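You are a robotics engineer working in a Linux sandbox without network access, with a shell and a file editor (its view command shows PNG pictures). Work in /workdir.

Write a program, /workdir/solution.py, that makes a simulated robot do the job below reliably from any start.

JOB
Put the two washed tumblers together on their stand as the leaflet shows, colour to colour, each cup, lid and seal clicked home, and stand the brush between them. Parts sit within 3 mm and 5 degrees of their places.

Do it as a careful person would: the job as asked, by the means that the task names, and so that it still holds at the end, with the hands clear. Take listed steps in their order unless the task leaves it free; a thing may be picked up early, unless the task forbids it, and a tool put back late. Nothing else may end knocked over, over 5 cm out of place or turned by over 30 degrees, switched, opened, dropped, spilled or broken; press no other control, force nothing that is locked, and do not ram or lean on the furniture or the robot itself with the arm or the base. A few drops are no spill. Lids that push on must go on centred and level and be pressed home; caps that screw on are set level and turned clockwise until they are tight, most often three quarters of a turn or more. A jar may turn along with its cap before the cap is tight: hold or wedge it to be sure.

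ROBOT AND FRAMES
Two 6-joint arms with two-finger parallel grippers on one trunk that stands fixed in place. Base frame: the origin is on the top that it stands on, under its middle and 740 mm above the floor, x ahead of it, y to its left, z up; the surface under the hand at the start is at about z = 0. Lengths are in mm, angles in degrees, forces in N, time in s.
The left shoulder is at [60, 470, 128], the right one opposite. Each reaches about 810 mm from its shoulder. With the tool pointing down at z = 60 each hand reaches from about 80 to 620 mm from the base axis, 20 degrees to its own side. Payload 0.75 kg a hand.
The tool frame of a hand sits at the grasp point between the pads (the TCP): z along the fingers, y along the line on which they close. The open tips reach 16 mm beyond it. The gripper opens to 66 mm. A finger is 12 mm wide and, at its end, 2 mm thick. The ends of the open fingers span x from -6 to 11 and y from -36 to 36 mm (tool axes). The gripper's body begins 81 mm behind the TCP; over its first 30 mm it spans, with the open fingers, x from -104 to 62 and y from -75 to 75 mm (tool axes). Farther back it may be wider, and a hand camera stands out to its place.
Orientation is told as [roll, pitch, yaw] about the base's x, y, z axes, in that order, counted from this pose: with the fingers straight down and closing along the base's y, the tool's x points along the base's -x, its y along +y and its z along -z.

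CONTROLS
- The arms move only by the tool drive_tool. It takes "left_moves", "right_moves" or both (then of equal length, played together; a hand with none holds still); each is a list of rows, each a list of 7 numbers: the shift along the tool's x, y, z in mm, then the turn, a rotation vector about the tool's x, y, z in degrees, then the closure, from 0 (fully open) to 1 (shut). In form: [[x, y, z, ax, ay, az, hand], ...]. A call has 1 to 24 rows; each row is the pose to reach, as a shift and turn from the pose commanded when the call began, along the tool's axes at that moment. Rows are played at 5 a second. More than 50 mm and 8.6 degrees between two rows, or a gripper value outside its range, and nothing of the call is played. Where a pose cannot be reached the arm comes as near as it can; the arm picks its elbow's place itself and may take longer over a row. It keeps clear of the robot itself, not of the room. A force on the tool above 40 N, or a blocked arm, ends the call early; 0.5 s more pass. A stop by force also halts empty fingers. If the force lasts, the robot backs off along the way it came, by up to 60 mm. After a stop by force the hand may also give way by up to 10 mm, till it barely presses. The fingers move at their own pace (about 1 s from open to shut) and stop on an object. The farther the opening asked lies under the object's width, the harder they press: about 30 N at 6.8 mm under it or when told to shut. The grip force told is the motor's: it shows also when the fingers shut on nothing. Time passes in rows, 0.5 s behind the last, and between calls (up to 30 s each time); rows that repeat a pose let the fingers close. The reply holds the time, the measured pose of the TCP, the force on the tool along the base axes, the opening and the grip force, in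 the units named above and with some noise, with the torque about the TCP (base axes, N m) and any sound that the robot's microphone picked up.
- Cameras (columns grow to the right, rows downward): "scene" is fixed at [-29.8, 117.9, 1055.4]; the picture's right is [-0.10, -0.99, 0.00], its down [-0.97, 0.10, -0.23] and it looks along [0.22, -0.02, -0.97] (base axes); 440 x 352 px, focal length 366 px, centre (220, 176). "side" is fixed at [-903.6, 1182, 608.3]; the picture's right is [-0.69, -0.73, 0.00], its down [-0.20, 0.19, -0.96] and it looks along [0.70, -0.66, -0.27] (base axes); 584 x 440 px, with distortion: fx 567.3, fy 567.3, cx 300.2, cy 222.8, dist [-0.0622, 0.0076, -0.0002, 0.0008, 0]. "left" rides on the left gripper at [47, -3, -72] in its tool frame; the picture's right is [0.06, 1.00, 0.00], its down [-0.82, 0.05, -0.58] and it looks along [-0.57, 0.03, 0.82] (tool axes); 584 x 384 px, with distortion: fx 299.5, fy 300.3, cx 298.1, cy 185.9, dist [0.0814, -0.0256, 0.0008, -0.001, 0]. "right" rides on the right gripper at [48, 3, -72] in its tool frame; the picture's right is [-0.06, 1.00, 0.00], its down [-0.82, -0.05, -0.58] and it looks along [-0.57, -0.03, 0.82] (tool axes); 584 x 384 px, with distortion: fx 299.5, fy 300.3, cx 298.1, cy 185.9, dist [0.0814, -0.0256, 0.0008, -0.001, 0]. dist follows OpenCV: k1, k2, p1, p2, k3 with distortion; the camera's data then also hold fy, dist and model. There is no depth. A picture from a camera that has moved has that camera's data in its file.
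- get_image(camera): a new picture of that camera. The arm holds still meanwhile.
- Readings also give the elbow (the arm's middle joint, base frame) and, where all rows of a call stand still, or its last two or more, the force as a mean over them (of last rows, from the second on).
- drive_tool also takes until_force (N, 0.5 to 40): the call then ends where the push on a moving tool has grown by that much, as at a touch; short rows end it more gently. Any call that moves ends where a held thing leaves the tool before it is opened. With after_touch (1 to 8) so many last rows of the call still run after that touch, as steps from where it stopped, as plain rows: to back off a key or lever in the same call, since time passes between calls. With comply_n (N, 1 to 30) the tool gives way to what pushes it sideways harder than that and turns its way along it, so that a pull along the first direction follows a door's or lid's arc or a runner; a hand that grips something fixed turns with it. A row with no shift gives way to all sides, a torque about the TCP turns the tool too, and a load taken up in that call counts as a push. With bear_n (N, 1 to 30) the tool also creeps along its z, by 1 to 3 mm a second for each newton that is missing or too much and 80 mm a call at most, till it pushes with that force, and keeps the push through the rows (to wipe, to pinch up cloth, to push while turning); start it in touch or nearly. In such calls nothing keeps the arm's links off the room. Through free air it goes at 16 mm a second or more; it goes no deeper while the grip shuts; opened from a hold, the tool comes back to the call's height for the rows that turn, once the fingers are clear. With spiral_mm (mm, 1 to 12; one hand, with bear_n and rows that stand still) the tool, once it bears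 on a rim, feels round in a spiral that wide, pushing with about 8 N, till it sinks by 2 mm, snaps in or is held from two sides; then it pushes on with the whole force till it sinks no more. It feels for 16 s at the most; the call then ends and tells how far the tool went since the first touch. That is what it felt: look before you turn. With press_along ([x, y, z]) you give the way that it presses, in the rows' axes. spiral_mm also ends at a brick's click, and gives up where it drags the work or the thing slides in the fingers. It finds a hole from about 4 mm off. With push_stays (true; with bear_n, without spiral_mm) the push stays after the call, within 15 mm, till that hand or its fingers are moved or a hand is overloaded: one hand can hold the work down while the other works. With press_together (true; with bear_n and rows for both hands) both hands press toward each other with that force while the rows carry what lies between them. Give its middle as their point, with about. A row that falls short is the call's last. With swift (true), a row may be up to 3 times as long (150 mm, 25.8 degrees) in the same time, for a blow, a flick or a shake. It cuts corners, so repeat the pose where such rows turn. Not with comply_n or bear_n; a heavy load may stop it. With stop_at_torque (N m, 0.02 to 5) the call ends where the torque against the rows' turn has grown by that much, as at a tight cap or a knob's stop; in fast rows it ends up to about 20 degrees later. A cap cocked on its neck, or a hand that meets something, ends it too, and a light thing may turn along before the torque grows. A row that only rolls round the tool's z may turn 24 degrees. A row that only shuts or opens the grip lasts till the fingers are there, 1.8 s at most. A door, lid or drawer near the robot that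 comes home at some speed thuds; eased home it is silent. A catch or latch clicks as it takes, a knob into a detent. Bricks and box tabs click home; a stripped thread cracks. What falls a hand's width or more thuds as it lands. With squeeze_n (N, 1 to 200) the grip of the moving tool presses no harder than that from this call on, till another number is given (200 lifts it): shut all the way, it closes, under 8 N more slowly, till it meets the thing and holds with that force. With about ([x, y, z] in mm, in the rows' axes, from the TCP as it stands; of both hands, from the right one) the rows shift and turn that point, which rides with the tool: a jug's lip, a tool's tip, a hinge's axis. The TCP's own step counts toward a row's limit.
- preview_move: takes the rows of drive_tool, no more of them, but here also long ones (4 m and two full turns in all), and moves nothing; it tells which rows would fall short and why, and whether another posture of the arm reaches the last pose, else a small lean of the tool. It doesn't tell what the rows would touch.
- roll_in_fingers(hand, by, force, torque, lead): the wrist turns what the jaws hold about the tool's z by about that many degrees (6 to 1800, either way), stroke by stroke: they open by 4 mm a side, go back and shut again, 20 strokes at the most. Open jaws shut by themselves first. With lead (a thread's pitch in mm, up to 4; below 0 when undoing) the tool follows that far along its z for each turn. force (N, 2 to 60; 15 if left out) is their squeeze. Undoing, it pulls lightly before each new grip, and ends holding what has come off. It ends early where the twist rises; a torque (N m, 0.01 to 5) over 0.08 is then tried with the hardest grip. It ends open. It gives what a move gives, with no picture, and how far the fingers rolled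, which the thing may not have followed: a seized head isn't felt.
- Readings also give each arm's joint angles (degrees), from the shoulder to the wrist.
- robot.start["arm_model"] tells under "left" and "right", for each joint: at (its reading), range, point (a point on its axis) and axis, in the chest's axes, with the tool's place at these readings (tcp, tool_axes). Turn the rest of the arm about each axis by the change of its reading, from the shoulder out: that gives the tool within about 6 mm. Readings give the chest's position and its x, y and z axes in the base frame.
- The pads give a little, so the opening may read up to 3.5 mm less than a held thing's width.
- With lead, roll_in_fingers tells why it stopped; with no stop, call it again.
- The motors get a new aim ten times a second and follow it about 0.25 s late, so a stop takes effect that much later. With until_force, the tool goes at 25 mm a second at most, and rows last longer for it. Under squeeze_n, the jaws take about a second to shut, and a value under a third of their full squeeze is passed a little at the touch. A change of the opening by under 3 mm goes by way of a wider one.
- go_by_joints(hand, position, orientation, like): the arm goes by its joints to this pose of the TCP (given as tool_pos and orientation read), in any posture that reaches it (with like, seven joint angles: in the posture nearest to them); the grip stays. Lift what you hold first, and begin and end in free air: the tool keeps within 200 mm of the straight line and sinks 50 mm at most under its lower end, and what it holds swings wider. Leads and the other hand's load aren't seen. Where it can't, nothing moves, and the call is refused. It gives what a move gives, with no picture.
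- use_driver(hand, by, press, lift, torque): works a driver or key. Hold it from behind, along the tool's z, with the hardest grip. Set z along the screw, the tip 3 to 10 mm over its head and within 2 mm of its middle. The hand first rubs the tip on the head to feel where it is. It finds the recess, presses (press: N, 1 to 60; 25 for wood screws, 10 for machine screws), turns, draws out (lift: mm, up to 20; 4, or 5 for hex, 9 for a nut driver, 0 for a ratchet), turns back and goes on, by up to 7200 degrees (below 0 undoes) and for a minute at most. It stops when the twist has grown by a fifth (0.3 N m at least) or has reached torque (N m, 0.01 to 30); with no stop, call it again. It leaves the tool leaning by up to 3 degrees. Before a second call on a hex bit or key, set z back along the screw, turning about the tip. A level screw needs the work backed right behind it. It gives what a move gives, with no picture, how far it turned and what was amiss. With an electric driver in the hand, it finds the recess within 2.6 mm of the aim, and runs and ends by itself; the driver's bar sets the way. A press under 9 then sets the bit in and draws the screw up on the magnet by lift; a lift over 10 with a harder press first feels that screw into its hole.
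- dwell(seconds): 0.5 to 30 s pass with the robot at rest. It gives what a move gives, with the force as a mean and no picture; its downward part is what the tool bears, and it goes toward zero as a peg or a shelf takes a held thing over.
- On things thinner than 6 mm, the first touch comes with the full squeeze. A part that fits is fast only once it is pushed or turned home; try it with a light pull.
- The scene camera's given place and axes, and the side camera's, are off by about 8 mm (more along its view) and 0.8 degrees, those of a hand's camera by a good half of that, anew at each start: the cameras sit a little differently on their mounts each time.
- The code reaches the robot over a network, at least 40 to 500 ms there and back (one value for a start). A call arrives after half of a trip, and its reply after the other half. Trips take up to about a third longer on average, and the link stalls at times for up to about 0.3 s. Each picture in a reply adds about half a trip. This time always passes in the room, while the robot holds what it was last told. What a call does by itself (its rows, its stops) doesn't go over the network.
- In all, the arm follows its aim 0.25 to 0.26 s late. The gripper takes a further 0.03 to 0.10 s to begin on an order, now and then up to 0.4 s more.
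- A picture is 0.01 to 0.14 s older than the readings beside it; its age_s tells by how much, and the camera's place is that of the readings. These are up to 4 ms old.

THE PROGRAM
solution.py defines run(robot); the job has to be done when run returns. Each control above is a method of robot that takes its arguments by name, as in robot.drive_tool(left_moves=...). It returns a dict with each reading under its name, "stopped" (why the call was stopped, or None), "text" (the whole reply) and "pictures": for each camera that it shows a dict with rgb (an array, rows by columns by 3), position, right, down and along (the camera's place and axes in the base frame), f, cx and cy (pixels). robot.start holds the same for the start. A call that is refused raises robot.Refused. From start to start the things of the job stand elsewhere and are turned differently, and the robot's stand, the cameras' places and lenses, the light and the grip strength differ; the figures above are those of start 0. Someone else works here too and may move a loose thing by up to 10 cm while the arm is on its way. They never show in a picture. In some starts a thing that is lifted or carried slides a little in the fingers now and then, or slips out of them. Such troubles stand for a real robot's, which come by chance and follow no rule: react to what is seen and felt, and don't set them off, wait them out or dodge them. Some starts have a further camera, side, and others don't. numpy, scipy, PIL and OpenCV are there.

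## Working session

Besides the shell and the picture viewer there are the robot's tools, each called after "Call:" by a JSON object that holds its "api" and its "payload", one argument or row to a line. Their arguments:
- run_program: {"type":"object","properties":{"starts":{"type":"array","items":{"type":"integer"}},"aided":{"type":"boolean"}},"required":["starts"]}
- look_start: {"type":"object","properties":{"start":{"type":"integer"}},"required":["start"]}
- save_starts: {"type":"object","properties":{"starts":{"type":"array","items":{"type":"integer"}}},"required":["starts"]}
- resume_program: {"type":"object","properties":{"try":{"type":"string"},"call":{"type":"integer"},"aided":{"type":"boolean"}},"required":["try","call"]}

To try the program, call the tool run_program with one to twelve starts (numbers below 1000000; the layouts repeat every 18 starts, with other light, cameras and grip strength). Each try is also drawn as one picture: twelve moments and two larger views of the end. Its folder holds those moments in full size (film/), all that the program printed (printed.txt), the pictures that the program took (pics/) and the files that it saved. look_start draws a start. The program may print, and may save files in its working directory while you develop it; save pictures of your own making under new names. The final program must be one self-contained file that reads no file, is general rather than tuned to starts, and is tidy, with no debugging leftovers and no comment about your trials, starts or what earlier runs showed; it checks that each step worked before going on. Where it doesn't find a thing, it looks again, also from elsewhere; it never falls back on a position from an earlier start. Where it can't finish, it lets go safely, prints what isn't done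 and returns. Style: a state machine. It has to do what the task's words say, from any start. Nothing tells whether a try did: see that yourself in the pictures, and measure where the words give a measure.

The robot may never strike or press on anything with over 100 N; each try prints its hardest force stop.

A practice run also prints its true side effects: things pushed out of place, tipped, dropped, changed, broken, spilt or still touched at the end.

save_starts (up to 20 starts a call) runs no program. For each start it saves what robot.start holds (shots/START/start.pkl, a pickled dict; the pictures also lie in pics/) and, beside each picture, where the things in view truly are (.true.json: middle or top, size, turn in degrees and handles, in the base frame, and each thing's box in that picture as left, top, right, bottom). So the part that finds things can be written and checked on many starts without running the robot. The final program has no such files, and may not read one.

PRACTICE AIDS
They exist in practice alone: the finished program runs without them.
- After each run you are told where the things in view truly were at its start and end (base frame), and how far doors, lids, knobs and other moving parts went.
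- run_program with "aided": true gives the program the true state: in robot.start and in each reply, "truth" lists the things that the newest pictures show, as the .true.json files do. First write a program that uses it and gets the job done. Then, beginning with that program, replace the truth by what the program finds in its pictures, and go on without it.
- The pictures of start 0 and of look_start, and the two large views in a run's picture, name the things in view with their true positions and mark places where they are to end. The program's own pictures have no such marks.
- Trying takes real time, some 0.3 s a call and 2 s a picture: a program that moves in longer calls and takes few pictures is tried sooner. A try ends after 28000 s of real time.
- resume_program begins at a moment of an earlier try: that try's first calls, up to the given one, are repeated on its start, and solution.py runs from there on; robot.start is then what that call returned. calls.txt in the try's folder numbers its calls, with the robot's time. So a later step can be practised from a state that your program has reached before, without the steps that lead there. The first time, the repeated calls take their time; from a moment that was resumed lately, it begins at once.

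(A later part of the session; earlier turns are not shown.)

```bash
cd /workdir; ls; ls src dev; wc -l src/*.py dev/*.py
```

```text
dev
pics
runs
shots
solution.py
src
start0
dev:
an1.py
col.py
e1.py
e2.py
e3.py
e4.py
e5.py
e6.py
errfit.py
fitfing.py
fitparts.py
fitstand.py
kin.py
lib0.py
lib1.py
load.py
mock.py
mont.py
plot.py
poses3.pkl
stiff.py
t_start.py
vis0.py
x1.py

src:
a_geometry.py
b_shapes.py
c_picture.py
d_estimate.py
e_arm.py
f_scene.py
g_plan.py
h_job.py
   131 src/a_geometry.py
   185 src/b_shapes.py
    99 src/c_picture.py
   256 src/d_estimate.py
   150 src/e_arm.py
   239 src/f_scene.py
   283 src/g_plan.py
   220 src/h_job.py
    19 dev/an1.py
    22 dev/col.py
    16 dev/e1.py
    25 dev/e2.py
    21 dev/e3.py
    15 dev/e4.py
    29 dev/e5.py
    19 dev/e6.py
    24 dev/errfit.py
    41 dev/fitfing.py
    45 dev/fitparts.py
    70 dev/fitstand.py
    27 dev/kin.py
    38 dev/lib0.py
    67 dev/lib1.py
    42 dev/load.py
    48 dev/mock.py
    19 dev/mont.py
    15 dev/plot.py
    32 dev/stiff.py
     9 dev/t_start.py
    72 dev/vis0.py
    76 dev/x1.py
  2354 total
```

```bash
cd /workdir; cat src/a_geometry.py src/b_shapes.py
```

```text
import functools
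from dataclasses import dataclass

import cv2
import numpy as np
from scipy.spatial.transform import Rotation

# ---------------------------------------------------------------- geometry

UP = np.array([0., 0., 1.])
FINGERS_DOWN = np.diag([-1., 1., -1.])


def unit(v):
    return v / np.maximum(np.linalg.norm(v, axis=-1, keepdims=True), 1e-9)


def turn(axis, degrees):
    """Rotation matrix about coordinate axis 0, 1 or 2."""
    c, s = np.cos(np.radians(degrees)), np.sin(np.radians(degrees))
    i, j = (axis + 1) % 3, (axis + 2) % 3
    m = np.eye(3)
    m[i, i], m[i, j], m[j, i], m[j, j] = c, -s, s, c
    return m


def pose(position=(0, 0, 0), rotation=None):
    m = np.eye(4)
    m[:3, 3] = position
    if rotation is not None:
        m[:3, :3] = rotation
    return m


def inverse(m):
    return pose(-m[:3, :3].T @ m[:3, 3], m[:3, :3].T)


def apply(m, points):
    return np.asarray(points, float) @ m[:3, :3].T + m[:3, 3]


def raised(m, dz):
    return pose(UP * dz) @ m


def step_pose(step):
    """Pose of a six-vector: shift in mm, then rotation vector in degrees."""
    return pose(step[:3], cv2.Rodrigues(np.radians(step[3:]).astype(float))[0])


def pose_step(m):
    return np.r_[m[:3, 3], Rotation.from_matrix(m[:3, :3]).as_rotvec(degrees=True)]


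def adjoint(m):
    """Carries a small six-vector step from frame m into the frame that m is given in."""
    (x, y, z), r = np.radians(m[:3, 3]), m[:3, :3]
    a = np.zeros((6, 6))
    a[:3, :3] = a[3:, 3:] = r
    a[:3, 3:] = np.array([[0, -z, y], [z, 0, -x], [-y, x, 0]]) @ r
    return a


def bearing(v):
    return np.degrees(np.arctan2(v[1], v[0]))


def angle_between(a, b):
    return np.degrees(np.arccos(np.clip(unit(a) @ unit(b), -1, 1)))


def leaning(heading, lean):
    """Tool rotation with level jaws, the fingers leaning from straight down toward heading."""
    return turn(2, heading) @ turn(1, -lean) @ FINGERS_DOWN


# -------------------------------------------------------------- kinematics

SHOULDER = {'left': np.array([60., 470., 128.]), 'right': np.array([60., -470., 128.])}
JOINT_SIGN = {'left': np.array([-1., 1, 1, -1, 1, -1]), 'right': np.ones(6)}
JOINT_AXIS = (2, 1, 1, 2, 1, 2)
LINKS = np.array([[0, 0, 0], [59.55, 0, 300], [0, 0, 0], [0, 0, 300], [0, 0, 0], [0, 0, 199.7]])
JOINT_LOW = np.array([-170., -95., 22., -168., 12., -170.])
JOINT_HIGH = np.array([170., 65., 165., 168., 121., 170.])


def forward(side, q, twists=False):
    """Tool pose for joint angles; on request also each joint's step per degree."""
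    p, r, columns = SHOULDER[side], np.eye(3), []
    for axis, sign, angle, link in zip(JOINT_AXIS, JOINT_SIGN[side], q, LINKS):
        if twists:
            columns.append(adjoint(pose(p, r))[:, 3 + axis] * sign)
        r = r @ turn(axis, sign * angle)
        p = p + r @ link
    return (pose(p, r), np.array(columns).T) if twists else pose(p, r)


def backward(side, tool):
    """Joint angles for a tool pose (elbow up, wrist bent forward), or None out of reach."""
    upper, fore = np.linalg.norm(LINKS[1]), LINKS[3, 2]
    crook = np.arctan2(LINKS[1, 0], LINKS[1, 2])
    wrist = tool[:3, 3] - tool[:3, 2] * LINKS[5, 2] - SHOULDER[side]
    c = (wrist @ wrist - upper ** 2 - fore ** 2) / (2 * upper * fore)
    if abs(c) > 1:
        return None
    bend = np.arccos(c)
    lift = np.arctan2(np.hypot(*wrist[:2]), wrist[2]) - np.arctan2(fore * np.sin(bend), upper + fore * c)
    arm = np.r_[bearing(wrist), np.degrees([lift - crook, bend + crook])]
    m = (turn(2, arm[0]) @ turn(1, arm[1] + arm[2])).T @ tool[:3, :3]
    hand = np.degrees([np.arctan2(m[1, 2], m[0, 2]), np.arccos(np.clip(m[2, 2], -1, 1)),
                       np.arctan2(m[2, 1], -m[2, 0])])
    return np.r_[arm, hand] * JOINT_SIGN[side]


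def elbow_at(side, q):
    return SHOULDER[side] + turn(2, q[0] * JOINT_SIGN[side][0]) @ turn(1, q[1]) @ LINKS[1]


def joint_margin(q):
    return -1. if q is None else min((q - JOINT_LOW).min(), (JOINT_HIGH - q).min())


def joint_load(side, q):
    """Rough share of the arm's weight that each joint bears."""
    elbow = turn(2, q[0] * JOINT_SIGN[side][0]) @ turn(1, q[1] + q[2])
    hand = np.cross(forward(side, q)[:3, 2], -UP)
    pitch = hand @ (elbow @ turn(2, q[3] * JOINT_SIGN[side][3]))[:, 1]
    fore = np.sin(np.radians(q[1] + q[2]))
    return np.array([0, .55 * np.sin(np.radians(q[1] + 11)) + .35 * fore + .1 * pitch,
                     .75 * fore + .25 * pitch, hand @ elbow[:, 2] * JOINT_SIGN[side][3], pitch, 0])


# ------------------------------------------------------------------ shapes

class Turned:
    """A turned solid: its (radius, height) outline, a paint for each stretch, and its marked corners."""

    def __init__(self, outline, paints, marked=(), at=(0, 0, 0)):
        self.corner = np.array(outline, float)
        self.run = np.roll(self.corner, -1, 0) - self.corner
        self.normal = unit(self.run[:, ::-1] * [1, -1])
        self.paints, self.marked, self.at = paints, marked, np.array(at, float)
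        self.radius, self.height = self.corner.max(0)
        around = np.radians(np.arange(0, 360, 30))
        self.hull = np.vstack([self.ring(self.corner[i], around) for i in range(len(self.corner))]) + self.at

    @staticmethod
    def ring(rz, angles):
        rz = np.broadcast_to(rz, (len(angles), 2))
        return np.c_[rz[:, 0] * np.cos(angles), rz[:, 0] * np.sin(angles), rz[:, 1]]

    def facing(self, stretch, rz, angles, eye):
        """How squarely a stretch faces the eye at these angles, times the distance."""
        across = eye[0] * np.cos(angles) + eye[1] * np.sin(angles)
        return self.normal[stretch, 0] * (across - rz[0]) + self.normal[stretch, 1] * (eye[2] - rz[1])

    def edges(self, eye, spacing):
        """Yields points, tangents and outward directions of the edges that can show from the eye."""
        eye = eye - self.at
        for i, rz in enumerate(self.corner):
            if rz[0] > 0:
                a = np.linspace(0, 2 * np.pi, int(np.clip(2 * np.pi * rz[0] / spacing, 16, 120)), False)
                before, after = self.facing(i - 1, rz, a, eye), self.facing(i, rz, a, eye)
                convex = self.run[i - 1] @ self.normal[i] > 0
                a = a[(before * after < 0) & convex | (i in self.marked) & (np.maximum(before, after) > 0)]
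                yield (self.ring(rz, a) + self.at, self.ring((1, 0), a + np.pi / 2),
                       self.ring(unit(self.normal[i - 1] + self.normal[i]), a))
            count = int(np.linalg.norm(self.run[i]) / spacing)
            if self.normal[i, 0] > .7 and count:
                grazing = (rz[0] - self.normal[i, 1] * (eye[2] - rz[1]) / self.normal[i, 0]) / np.hypot(*eye[:2])
                if abs(grazing) < 1:
                    a = np.arctan2(eye[1], eye[0]) + np.repeat([1, -1], count) * np.arccos(grazing)
                    along = np.tile(np.arange(count) + .5, 2)[:, None] / count
                    yield (self.ring(rz + along * self.run[i], a) + self.at,
                           self.ring(unit(self.run[i]), a), self.ring(self.normal[i], a))

    def patches(self, eye):
        """Yields painted points that face the eye, with their paint and apparent area."""
        eye = eye - self.at
        around = np.arctan2(eye[1], eye[0]) + np.radians(np.arange(0, 360, 24))
        for i, paint in enumerate(self.paints):
            length = np.linalg.norm(self.run[i])
            count = int(length / 16) + 1
            for j in range(count * (paint != '.')):
                rz = self.corner[i] + self.run[i] * (j + .5) / count
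                square = self.facing(i, rz, around, eye) / np.linalg.norm(eye - UP * rz[1])
                a = around[square > .4]
                yield (self.ring(rz + .3 * self.normal[i], a) + self.at, paint,
                       square[square > .4] * rz[0] * length / count)

    def hides(self, points, eye):
        """Which of the lines of sight from the points to the eye pass through the solid."""
        start, sight = (points - self.at)[:, None], (eye - points)[:, None]
        rise = np.where(self.run[:, 1] == 0, .02, self.run[:, 1])
        slope = self.run[:, 0] / rise
        r0, dr = self.corner[:, 0] + slope * (start[..., 2] - self.corner[:, 1]), slope * sight[..., 2]
        a = (sight[..., :2] ** 2).sum(-1) - dr ** 2
        b = (sight[..., :2] * start[..., :2]).sum(-1) - r0 * dr
        square = b * b - a * ((start[..., :2] ** 2).sum(-1) - r0 ** 2)
        t = (np.array([1, -1])[:, None, None] * np.sqrt(np.abs(square)) - b) / np.where(a == 0, 1e-9, a)
        share = (start[..., 2] + t * sight[..., 2] - self.corner[:, 1]) / rise
        return ((square > 0) & (t > 0) & (t < 1) & (share >= 0) & (share <= 1)).any((0, 2))


class Flat:
    """Straight edges, and painted points between them."""

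    def __init__(self, lines, paint='.', points=np.zeros((0, 3)), area=0.):
        self.lines, self.paint, self.points, self.area = np.array(lines, float), paint, np.array(points, float), area
        self.hull = self.lines.reshape(-1, 3)

    def edges(self, eye, spacing):
        for start, end in self.lines:
            along = np.linspace(.06, .94, int(np.linalg.norm(end - start) / spacing / 1.5) + 2)[:, None]
            yield start + along * (end - start), unit(end - start) + 0 * along, UP + 0 * along

    def patches(self, eye):
        if len(self.points):
            yield self.points, self.paint, np.full(len(self.points), self.area)

    def hides(self, points, eye):
        return np.zeros(len(points), bool)


class Shape:
    def __init__(self, *pieces):
        self.pieces = pieces
        self.hull = np.vstack([piece.hull for piece in pieces])
        self.middle = (self.hull.min(0) + self.hull.max(0)) / 2
        self.reach = np.linalg.norm(self.hull - self.middle, axis=1).max()
        self.radius, self.height = np.hypot(*self.hull[:, :2].T).max(), self.hull[:, 2].max()

    def edges(self, eye):
        spacing = max(np.linalg.norm(eye - self.middle) / 75, .8)
        return [np.vstack(x) for x in zip(*(e for piece in self.pieces for e in piece.edges(eye, spacing)))]

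    def patches(self, eye):
        found = [p for piece in self.pieces for p in piece.patches(eye)]
        return (np.vstack([np.zeros((0, 3))] + [points for points, _, _ in found]),
                np.array([PAINTS.index(paint) for points, paint, _ in found for _ in points], int),
                np.concatenate([np.zeros(0)] + [area for _, _, area in found]))


PAINTS = 'towld'                    # teal, orange, wood, light, dark
COLOURS = ('teal', 'orange')
BOARD_TOP = 10.
RING_AT = {'teal': (-56.5, -5.8, BOARD_TOP), 'orange': (56.5, -5.8, BOARD_TOP)}
TUBE_AT = (0, 31.65, BOARD_TOP)
OUTLINES = {
    'ring': ([(30.55, 0), (35.4, 0), (35.4, 12.4), (32.45, 12.4), (30.55, 10.5)], '.ccc.', (0, 1)),
    'boot': ([(0, 0), (27.9, 0), (29.4, 2.4), (29.5, 30), (27.05, 30), (25.7, 4.3), (0, 4.3)], '..c.cc.', (3, 4)),
    'cup': ([(0, 0), (22.4, 0), (24.6, 2.3), (24.6, 25), (26, 45), (28.1, 65), (29, 80), (28.9, 96.5),
             (28.9, 105), (26.7, 105), (20, 4), (0, 4)], '..ccccc.....', (7,)),
    'lid': ([(9.1, 0), (24, 0), (25, 1.9), (25, 8.65), (29.4, 8.65), (29.4, 19.55), (27.95, 21.9),
             (10.7, 21.9), (9.1, 20)], '....c.c..', (7,)),
    'seal': ([(4.85, 0), (7.4, 0), (8.4, 1.7), (8.4, 7.85), (13.4, 7.85), (13.4, 16.7), (12, 19), (7.05, 19),
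              (4.85, 15.8)], '....c.c..', (7,)),
    'straw': ([(0, 0), (4, 0), (4, 170), (0, 170)], '.c..', ()),
    'brush': ([(0, 0), (4, 0), (5, 1.5), (5, 112), (3, 118), (1.2, 118), (1.2, 140), (4.6, 140), (4.6, 172),
               (3, 174), (0, 174)], '..l....d...', ()),
}


def turned(kind, colour='', at=(0, 0, 0)):
    outline, paints, marked = OUTLINES[kind]
    return Turned(outline, paints.replace('c', colour[:1]), marked, at)


def stand_shape():
    corners = [(x, y, BOARD_TOP - .5) for x, y in ((-100, -48), (100, -48), (100, 48), (-100, 48))]
    wood = [(x, y, BOARD_TOP + .3) for x in (-88, -57, -20, 20, 57, 88) for y in (-43, -6, 40)]
    board = Flat(list(zip(corners, np.roll(corners, 1, 0))), 'w', [p for p in wood if p[1] != -6 or abs(p[0]) == 57], 90)
    tube = Turned([(6.2, 0), (10.2, 0), (10.2, 45.8), (6.2, 45.8)], '.w..', (3,), TUBE_AT)
    return Shape(board, tube, *(turned('ring', colour, RING_AT[colour]) for colour in COLOURS))


def finger_shape(width):
    """The edges of the two fingers that their own camera sees."""
    lines = np.array([[(-15.9, 3.9, -23), (-1.65, -.1, 15.8)], [(-1.65, -.1, 15.8), (8.4, -.07, 15.8)],
                      [(8.4, 1.3, 15.8), (16, 19, -23)]]) + [0, width / 2, 0]
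    return Shape(Flat(np.vstack([lines, lines * [1, -1, 1]])))


def slab(near, far):
    """Corners of a block between two cross-sections, each (x from, x to, y from, y to, z)."""
    return np.array([(x, y, s[4]) for s in (near, far) for x in s[:2] for y in s[2:4]], float)


def hand_blocks(width):
    """The hand as blocks in the tool frame: four for the fingers, then carriage, rail, camera, bracket, wrist."""
    half = width / 2
    finger = [slab((-1.7, 8.4, 0, 1.5, 15.8), (-16, 16, 3.9, 19, -23)) + [0, half, 0],
              slab((-16, 16, 3.9, 19, -23), (-27, 25, 6, 24, -46)) + [0, half, 0]]
    return finger + [f * [1, -1, 1] for f in finger] + [
        slab((-28, 33, -half - 26, half + 26, -44), (-28, 33, -half - 32, half + 32, -72)),
        slab((-27, 27, -75, 75, -72), (-27, 27, -75, 75, -102)),
        slab((27, 62, -16, 16, -66), (27, 62, -16, 16, -100)),
        slab((-104, -27, -24, 24, -81), (-104, -27, -24, 24, -128)),
        slab((-35, 35, -42, 42, -102), (-35, 35, -42, 42, -230))]


@functools.lru_cache
def hand_points(width):
    """Points over the hand's surface, and the berth that each should keep from things."""
    points = []
    for block in hand_blocks(width):
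        corners = block.reshape(2, 2, 2, 3)
        spacing = 30 if block[0, 2] < -100 else 16
        shares = [np.linspace(0, 1, int(np.abs(np.diff(corners, axis=i)).max() / spacing) + 2) for i in range(3)]
        blend = np.einsum('ia,jb,kc,abcx->ijkx', *(np.c_[1 - s, s] for s in shares), corners)
        outer = np.ones(blend.shape[:3], bool)
        outer[1:-1, 1:-1, 1:-1] = False
        points.append(blend[outer])
    points = np.vstack(points)
    return points, np.interp(points[:, 2], [-45, 8], [8, 0])
```

```bash
cd /workdir; cat src/c_picture.py src/d_estimate.py
```

```text
# ---------------------------------------------------------------- pictures

def camera_pose(data):
    u, _, vt = np.linalg.svd(np.c_[data['right'], data['down'], data['along']])
    return pose(data['position'], u @ vt)


class Lens:
    def __init__(self, data):
        self.size = np.array(data['rgb'].shape[1::-1])
        self.focal = np.array([data['f'], data.get('fy', data['f'])])
        self.centre = np.array([data['cx'], data['cy']])
        self.dist = np.array(data.get('dist', np.zeros(5)), float)

    def project(self, points):
        xy = points[..., :2] / np.maximum(points[..., 2:], 1)
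        x, y = xy[..., 0], xy[..., 1]
        k1, k2, p1, p2, k3 = self.dist
        r2 = np.minimum(x * x + y * y, 2.5)
        skew = np.stack([2 * p1 * x * y + p2 * (r2 + 2 * x * x), 2 * p2 * x * y + p1 * (r2 + 2 * y * y)], -1)
        bent = xy * (1 + r2 * (k1 + r2 * (k2 + r2 * k3)))[..., None] + skew * (r2 < 2.5)[..., None]
        return bent * self.focal + self.centre

    def rays(self, pixels):
        flat = cv2.undistortPoints(((pixels - self.centre) / self.focal).reshape(-1, 1, 2), np.eye(3), self.dist)
        return np.c_[flat[:, 0], np.ones(len(flat))]

    def cover(self, mask, points, grow):
        """Fills the outline of camera-frame points into the mask, grown by some pixels."""
        points = points[points[:, 2] > 8]
        if len(points) > 2:
            hull = cv2.convexHull(np.clip(self.project(points), -5000, 5000).round().astype(np.int32))
            cv2.fillConvexPoly(mask, hull, 1)
            cv2.polylines(mask, [hull], True, 1, 2 * grow)

    def lookup(self, maps, layers, pixels):
        """Values of stacked maps at the pixels; the maps' border stands for all that lies outside."""
        at = np.clip(pixels + .5, 0, self.size - 1).astype(int)
        return maps[layers, at[..., 1], at[..., 0]]


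class Picture:
    """A picture's paint masks and edges."""
    DIRECTIONS = 8

    def __init__(self, data):
        self.lens = Lens(data)
        smooth = cv2.GaussianBlur(data['rgb'].astype(np.float32), (0, 0), .7) + 4
        chroma = -np.diff(np.log(smooth), axis=2)
        light = smooth.mean(2)
        usable = (light > 25) & (light < 235)
        grey = np.zeros(2)
        for spread in (.4, .15, .08):
            plain = usable & (np.linalg.norm(chroma - grey, axis=2) < spread)
            grey = np.median(chroma[plain], axis=0) if plain.any() else grey
        red, yellow = np.moveaxis(chroma - grey, 2, 0)
        self.light = light
        standing_out = light / cv2.blur(light, (41, 41))
        paints = np.array([(-red - .1) / .12, np.minimum((red - .2) / .12, (yellow - .15) / .1),
                           np.minimum((red + yellow - .2) / .2, (.55 - red) / .1),
                           np.minimum((standing_out - 1.05) / .15, (.35 - np.hypot(red, yellow)) / .1),
                           np.minimum((.97 - standing_out) / .12, (.35 - np.hypot(red, yellow)) / .1)])
        self.paints = self.framed(np.clip(paints, 0, 1))
        r, g, b = np.moveaxis(np.sqrt(smooth * np.exp([-grey[0], 0, grey[1]])) * 20, 2, 0)
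        self.opponent = np.dstack([(r + g + b) / 3, 1.5 * (r - g), 1.5 * (g - b)]).astype(np.float32)
        dx, dy = (cv2.Sobel(self.opponent, cv2.CV_32F, *order, scale=1 / 8) for order in ((1, 0), (0, 1)))
        total = (dx * dx + dy * dy).sum(2) + 1e-6
        self.grain = max(float(np.sqrt(np.median(total))), .8)
        strength = np.clip((np.sqrt(total) / self.grain - 2) / 6, 0, 1)
        layers = []
        for a in np.arange(self.DIRECTIONS) * np.pi / self.DIRECTIONS:
            share = ((dx * np.float32(np.cos(a)) + dy * np.float32(np.sin(a))) ** 2).sum(2) / total
            layers.append(strength * np.clip(share * 5 - 3.7, 0, 1))
        self.edges = [self.framed(np.array([cv2.GaussianBlur(layer, (0, 0), blur) for layer in layers]))
                      for blur in (1., 3.)]

    @staticmethod
    def framed(maps):
        maps[:, [0, -1]] = maps[:, :, [0, -1]] = 0
        return maps

    def nearest_edges(self, pixels, normals, reach):
        """For each pixel the offset along its normal to the likeliest edge, and whether there is one."""
        offsets = np.arange(-reach - 1, reach + 1.01, .5)
        line = pixels[:, None] + normals[:, None] * offsets[:, None]
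        values = 0
        for aside in (-1, 0, 1):
            at = (line + aside * (normals[:, None, ::-1] * [1, -1])).astype(np.float32)
            values = values + cv2.remap(self.opponent, at, None, cv2.INTER_LINEAR, borderMode=cv2.BORDER_REPLICATE) / 3
        slope = np.linalg.norm(values[:, 2:] - values[:, :-2], axis=2) / self.grain
        before, here, after = slope[:, :-2], slope[:, 1:-1], slope[:, 2:]
        offsets = offsets[2:-2]
        merit = ((here >= after) & (here > before) & (here > 2.5)) * np.minimum(here, 15)
        merit = merit * np.exp(-1.4 * (offsets / reach) ** 2)
        best = np.arange(len(pixels)), merit.argmax(1)
        fine = .25 * (before[best] - after[best]) / np.minimum(before[best] - 2 * here[best] + after[best], -1e-6)
        return offsets[best[1]] + fine, merit[best] > 0


# -------------------------------------------------------------- estimation

class Belief:
    """One Kalman filter over the errors of the arms and the poses of all things."""

    def __init__(self):
        self.nodes, self.cov = [], np.zeros((0, 0))

    def add(self, node, sigma):
        first = len(self.cov)
        self.cov = np.pad(self.cov, (0, len(sigma)))
        index = np.arange(first, len(self.cov))
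        self.cov[index, index] = np.square(sigma)
        if node not in self.nodes:
            self.nodes.append(node)
        return index

    def update(self, jacobian, fit):
        cross = self.cov @ jacobian.T
        gain = cross @ np.linalg.inv(np.eye(6) + fit.information @ jacobian @ cross)
        self.cov -= gain @ fit.information @ cross.T
        self.cov = (self.cov + self.cov.T) / 2
        for node in self.nodes:
            node.correct(gain @ fit.evidence)


class Node:
    """A frame whose pose on its parent (the table, if there is none) is being estimated."""

    def __init__(self, belief, parent=None, local=np.eye(4), sigma=(0,) * 6):
        self.belief, self.parent, self.local = belief, parent, local
        self.index = belief.add(self, sigma)

    def frame(self):
        return self.parent.frame() @ self.local if self.parent else self.local

    def jacobian(self):
        columns = self.parent.jacobian() if self.parent else np.zeros((6, len(self.belief.cov)))
        columns[:, self.index] += adjoint(self.frame())
        return columns

    def correct(self, change):
        self.local = self.local @ step_pose(change[self.index])

    def doubt(self, sigma, about):
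        """Covariance of the node's own step, for deviations told in the frame about."""
        spread = adjoint(inverse(self.frame()) @ about) * np.array(sigma)
        return spread @ spread.T

    def loosen(self, cov):
        self.belief.cov[np.ix_(self.index, self.index)] += cov

    def fade(self, share):
        self.belief.cov[self.index] *= share
        self.belief.cov[:, self.index] *= share


class Flange(Node):
    """The true tool frame: the joint readings plus their offsets and flex, and a small wandering rest."""
    WANDER = np.array([.5, .5, .4, .1, .1, .1])

    def __init__(self, belief, side, q):
        super().__init__(belief, sigma=self.WANDER)
        self.side, self.q, self.error = side, q, np.zeros(12)
        self.error_index = belief.add(self, [1.5, 1.5, 1.5, 2, 2, 2.5, 0, .7, .7, .7, .7, 0])

    def offsets(self, q):
        return self.error[:6] + self.error[6:] * joint_load(self.side, q)

    def frame(self, q=None):
        q = self.q if q is None else q
        return forward(self.side, q + self.offsets(q)) @ self.local

    def readings_for(self, frame):
        q = backward(self.side, frame @ inverse(self.local))
        return None if q is None else q - self.offsets(q)

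    def jacobian(self):
        columns = super().jacobian()
        twists = forward(self.side, self.q + self.offsets(self.q), True)[1]
        columns[:, self.error_index] = np.hstack([twists, twists * joint_load(self.side, self.q)])
        return columns

    def correct(self, change):
        super().correct(change)
        self.error = self.error + change[self.error_index]

    def moved_to(self, q):
        share = np.exp(-np.linalg.norm(q - self.q) / 15)
        self.q, self.local = q, step_pose(pose_step(self.local) * share)
        self.fade(share)
        self.loosen(np.diag((1 - share ** 2) * self.WANDER ** 2))
        drifting = self.error_index[:6]
        self.belief.cov[drifting, drifting] += (1 - share) * .02 ** 2


class Thing(Node):
    """Something in the scene. It is known once it has been found, and missed when it is not where it was."""

    def __init__(self, belief, kind, colour, shape):
        super().__init__(belief)
        self.kind, self.colour, self.shape = kind, colour, shape
        self.name = f'{colour} {kind}'.strip()
        self.known, self.missed, self.pivot = False, False, pose(shape.middle)

    def put(self, parent, frame, sigma, pivot=None):
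        """Starts the estimate afresh. Deviations are told about the pivot, along its axes."""
        self.parent, self.local = parent, inverse(parent.frame()) @ frame if parent else frame
        self.pivot = inverse(frame) @ (pose(apply(frame, self.shape.middle)) if pivot is None else pivot)
        self.known, self.missed = True, False
        self.fade(0)
        self.loosen(self.spread(sigma))

    def spread(self, sigma):
        return self.doubt(sigma, self.frame() @ self.pivot)

    def middle(self):
        return apply(self.frame(), self.shape.middle)

    def rests_on(self, other):
        return self.parent is other or isinstance(self.parent, Thing) and self.parent.rests_on(other)


class View:
    """What a camera at some pose can see: hands are masked out, things hide each other."""

    def __init__(self, lens, camera, blocks, things):
        self.lens, self.camera = lens, camera
        self.mask = np.zeros(lens.size[::-1], np.uint8)
        for block in blocks:
            lens.cover(self.mask, apply(inverse(camera), block), 4)
        cv2.rectangle(self.mask, (0, 0), tuple(int(n) - 1 for n in lens.size), 1, 6)
        self.placed = [(thing, thing.frame()) for thing in things]

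    def open_to_view(self, thing, frame, points):
        """Which points of the thing are in the picture and unhidden, and which are not hidden by itself."""
        eye = self.camera[:3, 3]
        seen = apply(inverse(self.camera) @ frame, points)
        local_eye = apply(inverse(frame), eye)
        free = ~np.any([piece.hides(points, local_eye) for piece in thing.shape.pieces], 0)
        shown = free & (seen[:, 2] > 20) & (self.lens.lookup(self.mask[None], 0, self.lens.project(seen)) == 0)
        for other, at in self.placed:
            if other is not thing and shown.any():
                middle = apply(at, other.shape.middle) - eye
                sight = unit(apply(frame, points) - eye)
                near = shown & (np.linalg.norm(np.cross(sight, middle), axis=1) < other.shape.reach)
                if near.any():
                    there, its_eye = apply(inverse(at) @ frame, points[near]), apply(inverse(at), eye)
                    shown[near] = ~np.any([piece.hides(there, its_eye) for piece in other.shape.pieces], 0)
        return shown, free

    def edges(self, thing, frame):
        """The thing's edge points and tangents that show, and their share of its outline."""
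        points, tangents, outward = thing.shape.edges(apply(inverse(frame), self.camera[:3, 3]))
        shown, free = self.open_to_view(thing, frame, points + .4 * outward)
        return points[shown], tangents[shown], shown.sum() / max(free.sum(), 1)

    def patches(self, thing, frame):
        points, paints, areas = thing.shape.patches(apply(inverse(frame), self.camera[:3, 3]))
        shown = self.open_to_view(thing, frame, points)[0] if len(points) else []
        return points[shown], paints[shown], areas[shown]


class Fit:
    """Fits a thing's edges to a picture, from a guess with a covariance, and scores the result."""

    def __init__(self, picture, view, thing, frame, cov):
        self.picture, self.view, self.thing, self.frame, self.cov = picture, view, thing, frame, cov
        self.step, self.information, self.evidence = np.zeros(6), np.zeros((6, 6)), np.zeros(6)
        self.relative = inverse(view.camera) @ frame
        self.scale = picture.lens.focal[0] / max(apply(self.relative, thing.shape.middle)[2], 50)
        self.edge = self.paint = self.score = 0.
        self.sample()

    def result(self):
        return self.frame @ step_pose(self.step)

    def sample(self):
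        self.points, self.tangents, self.shown = self.view.edges(self.thing, self.result())
        self.usable = len(self.points) >= 12

    def pixels(self, points):
        return self.picture.lens.project(apply(self.relative @ step_pose(self.step), points))

    def outline(self):
        pixels = self.pixels(self.points)
        return pixels, unit(self.pixels(self.points + .5 * self.tangents) - pixels)[:, ::-1] * [1, -1]

    def jacobian(self, points, directions):
        """How far the points move along picture directions, per step of the thing."""
        relative = self.relative @ step_pose(self.step)
        seen = apply(relative, points)
        pull = np.c_[directions, -(directions * seen[:, :2]).sum(1) / seen[:, 2]]
        pull = (pull * self.picture.lens.focal[0] / seen[:, 2:]) @ relative[:3, :3]
        return np.c_[pull, np.radians(np.cross(points, pull))]

    def search(self, effort=1.):
        """Tries poses drawn from the covariance, ever closer round the best; returns that one's merit."""
        picture, lookup = self.picture, self.picture.lens.lookup
        few = slice(None, None, len(self.points) // 60 + 1)
        pixels, normals = (x[few] for x in self.outline())
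        layers = np.round(np.arctan2(normals[:, 1], normals[:, 0]) / np.pi * picture.DIRECTIONS).astype(int)
        patches, paints, areas = self.view.patches(self.thing, self.result())
        some = slice(None, None, len(patches) // 30 + 1)
        points = np.vstack([self.points[few], patches[some]])
        values, vectors = np.linalg.eigh(self.cov)
        root = vectors * np.sqrt(np.maximum(values, 0))
        motion = self.jacobian(np.repeat(points, 2, 0), np.tile(np.eye(2), (len(points), 1))) @ root
        _, sizes, modes = np.linalg.svd(motion / np.sqrt(len(points)), full_matrices=False)
        if sizes[0] < 1.2:
            return 1.
        motion, start = (motion @ modes.T).T.astype(np.float32), self.pixels(points).astype(np.float32)
        count = int(np.clip(effort * 20 * np.prod(1 + sizes / 2.5), 150, 6000 * effort))
        random, best = np.random.default_rng(0), np.zeros((1, 6))
        for level, spread in ((1, 1.4), (1, np.minimum(3.5 / sizes, .7)), (0, np.minimum(2 / sizes, .5)),
                              (0, np.minimum(1 / sizes, .3))):
            tries = np.vstack([best, best[np.arange(count) % len(best)] + random.normal(size=(count, 6)) * spread])
            moved = start + (tries.astype(np.float32) @ motion).reshape(len(tries), -1, 2)
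            merit = lookup(picture.edges[level], layers % picture.DIRECTIONS, moved[:, :len(pixels)]).mean(1)
            if len(patches):
                share = lookup(picture.paints, paints[some], moved[:, len(pixels):]) @ areas[some] / areas[some].sum()
                merit = merit * (.1 + share)
            merit = merit * np.exp(-.015 * (tries ** 2).sum(1))
            best, count = tries[np.argsort(-merit)[:count // 60 + 2]], max(count // 2, 150)
        self.step = self.step + root @ modes.T @ best[0]
        self.sample()
        return merit.max()

    def refine(self):
        for reach in (7, 5, 4, 3, 2, 2, 1.5):
            if reach in (4, 1.5):
                self.sample()
            if not self.usable:
                return self
            pixels, normals = self.outline()
            offsets, found = self.picture.nearest_edges(pixels, normals, reach)
            jacobian = self.jacobian(self.points, normals)
            blur = np.hypot(.2, .12 * self.scale)
            weights = found / (1 + (offsets / (blur + .15 * reach)) ** 2) ** 2 / blur ** 2 * 20 / (len(pixels) + 20)
            self.information = jacobian.T * weights @ jacobian
            self.evidence = jacobian.T * weights @ (offsets + jacobian @ self.step)
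            self.step = self.cov @ np.linalg.solve(np.eye(6) + self.information @ self.cov, self.evidence)
        self.edge = np.mean(found & (np.abs(offsets) < .45 + 1.2 * blur))
        points, paints, areas = self.view.patches(self.thing, self.result())
        self.paint = 1.
        if len(points) > 3:
            self.paint = self.picture.lens.lookup(self.picture.paints, paints, self.pixels(points)) @ areas / areas.sum()
        self.score = self.edge * min(1., self.paint / .75)
        return self

    def solve(self):
        if self.usable:
            self.search()
        return self.refine()
```

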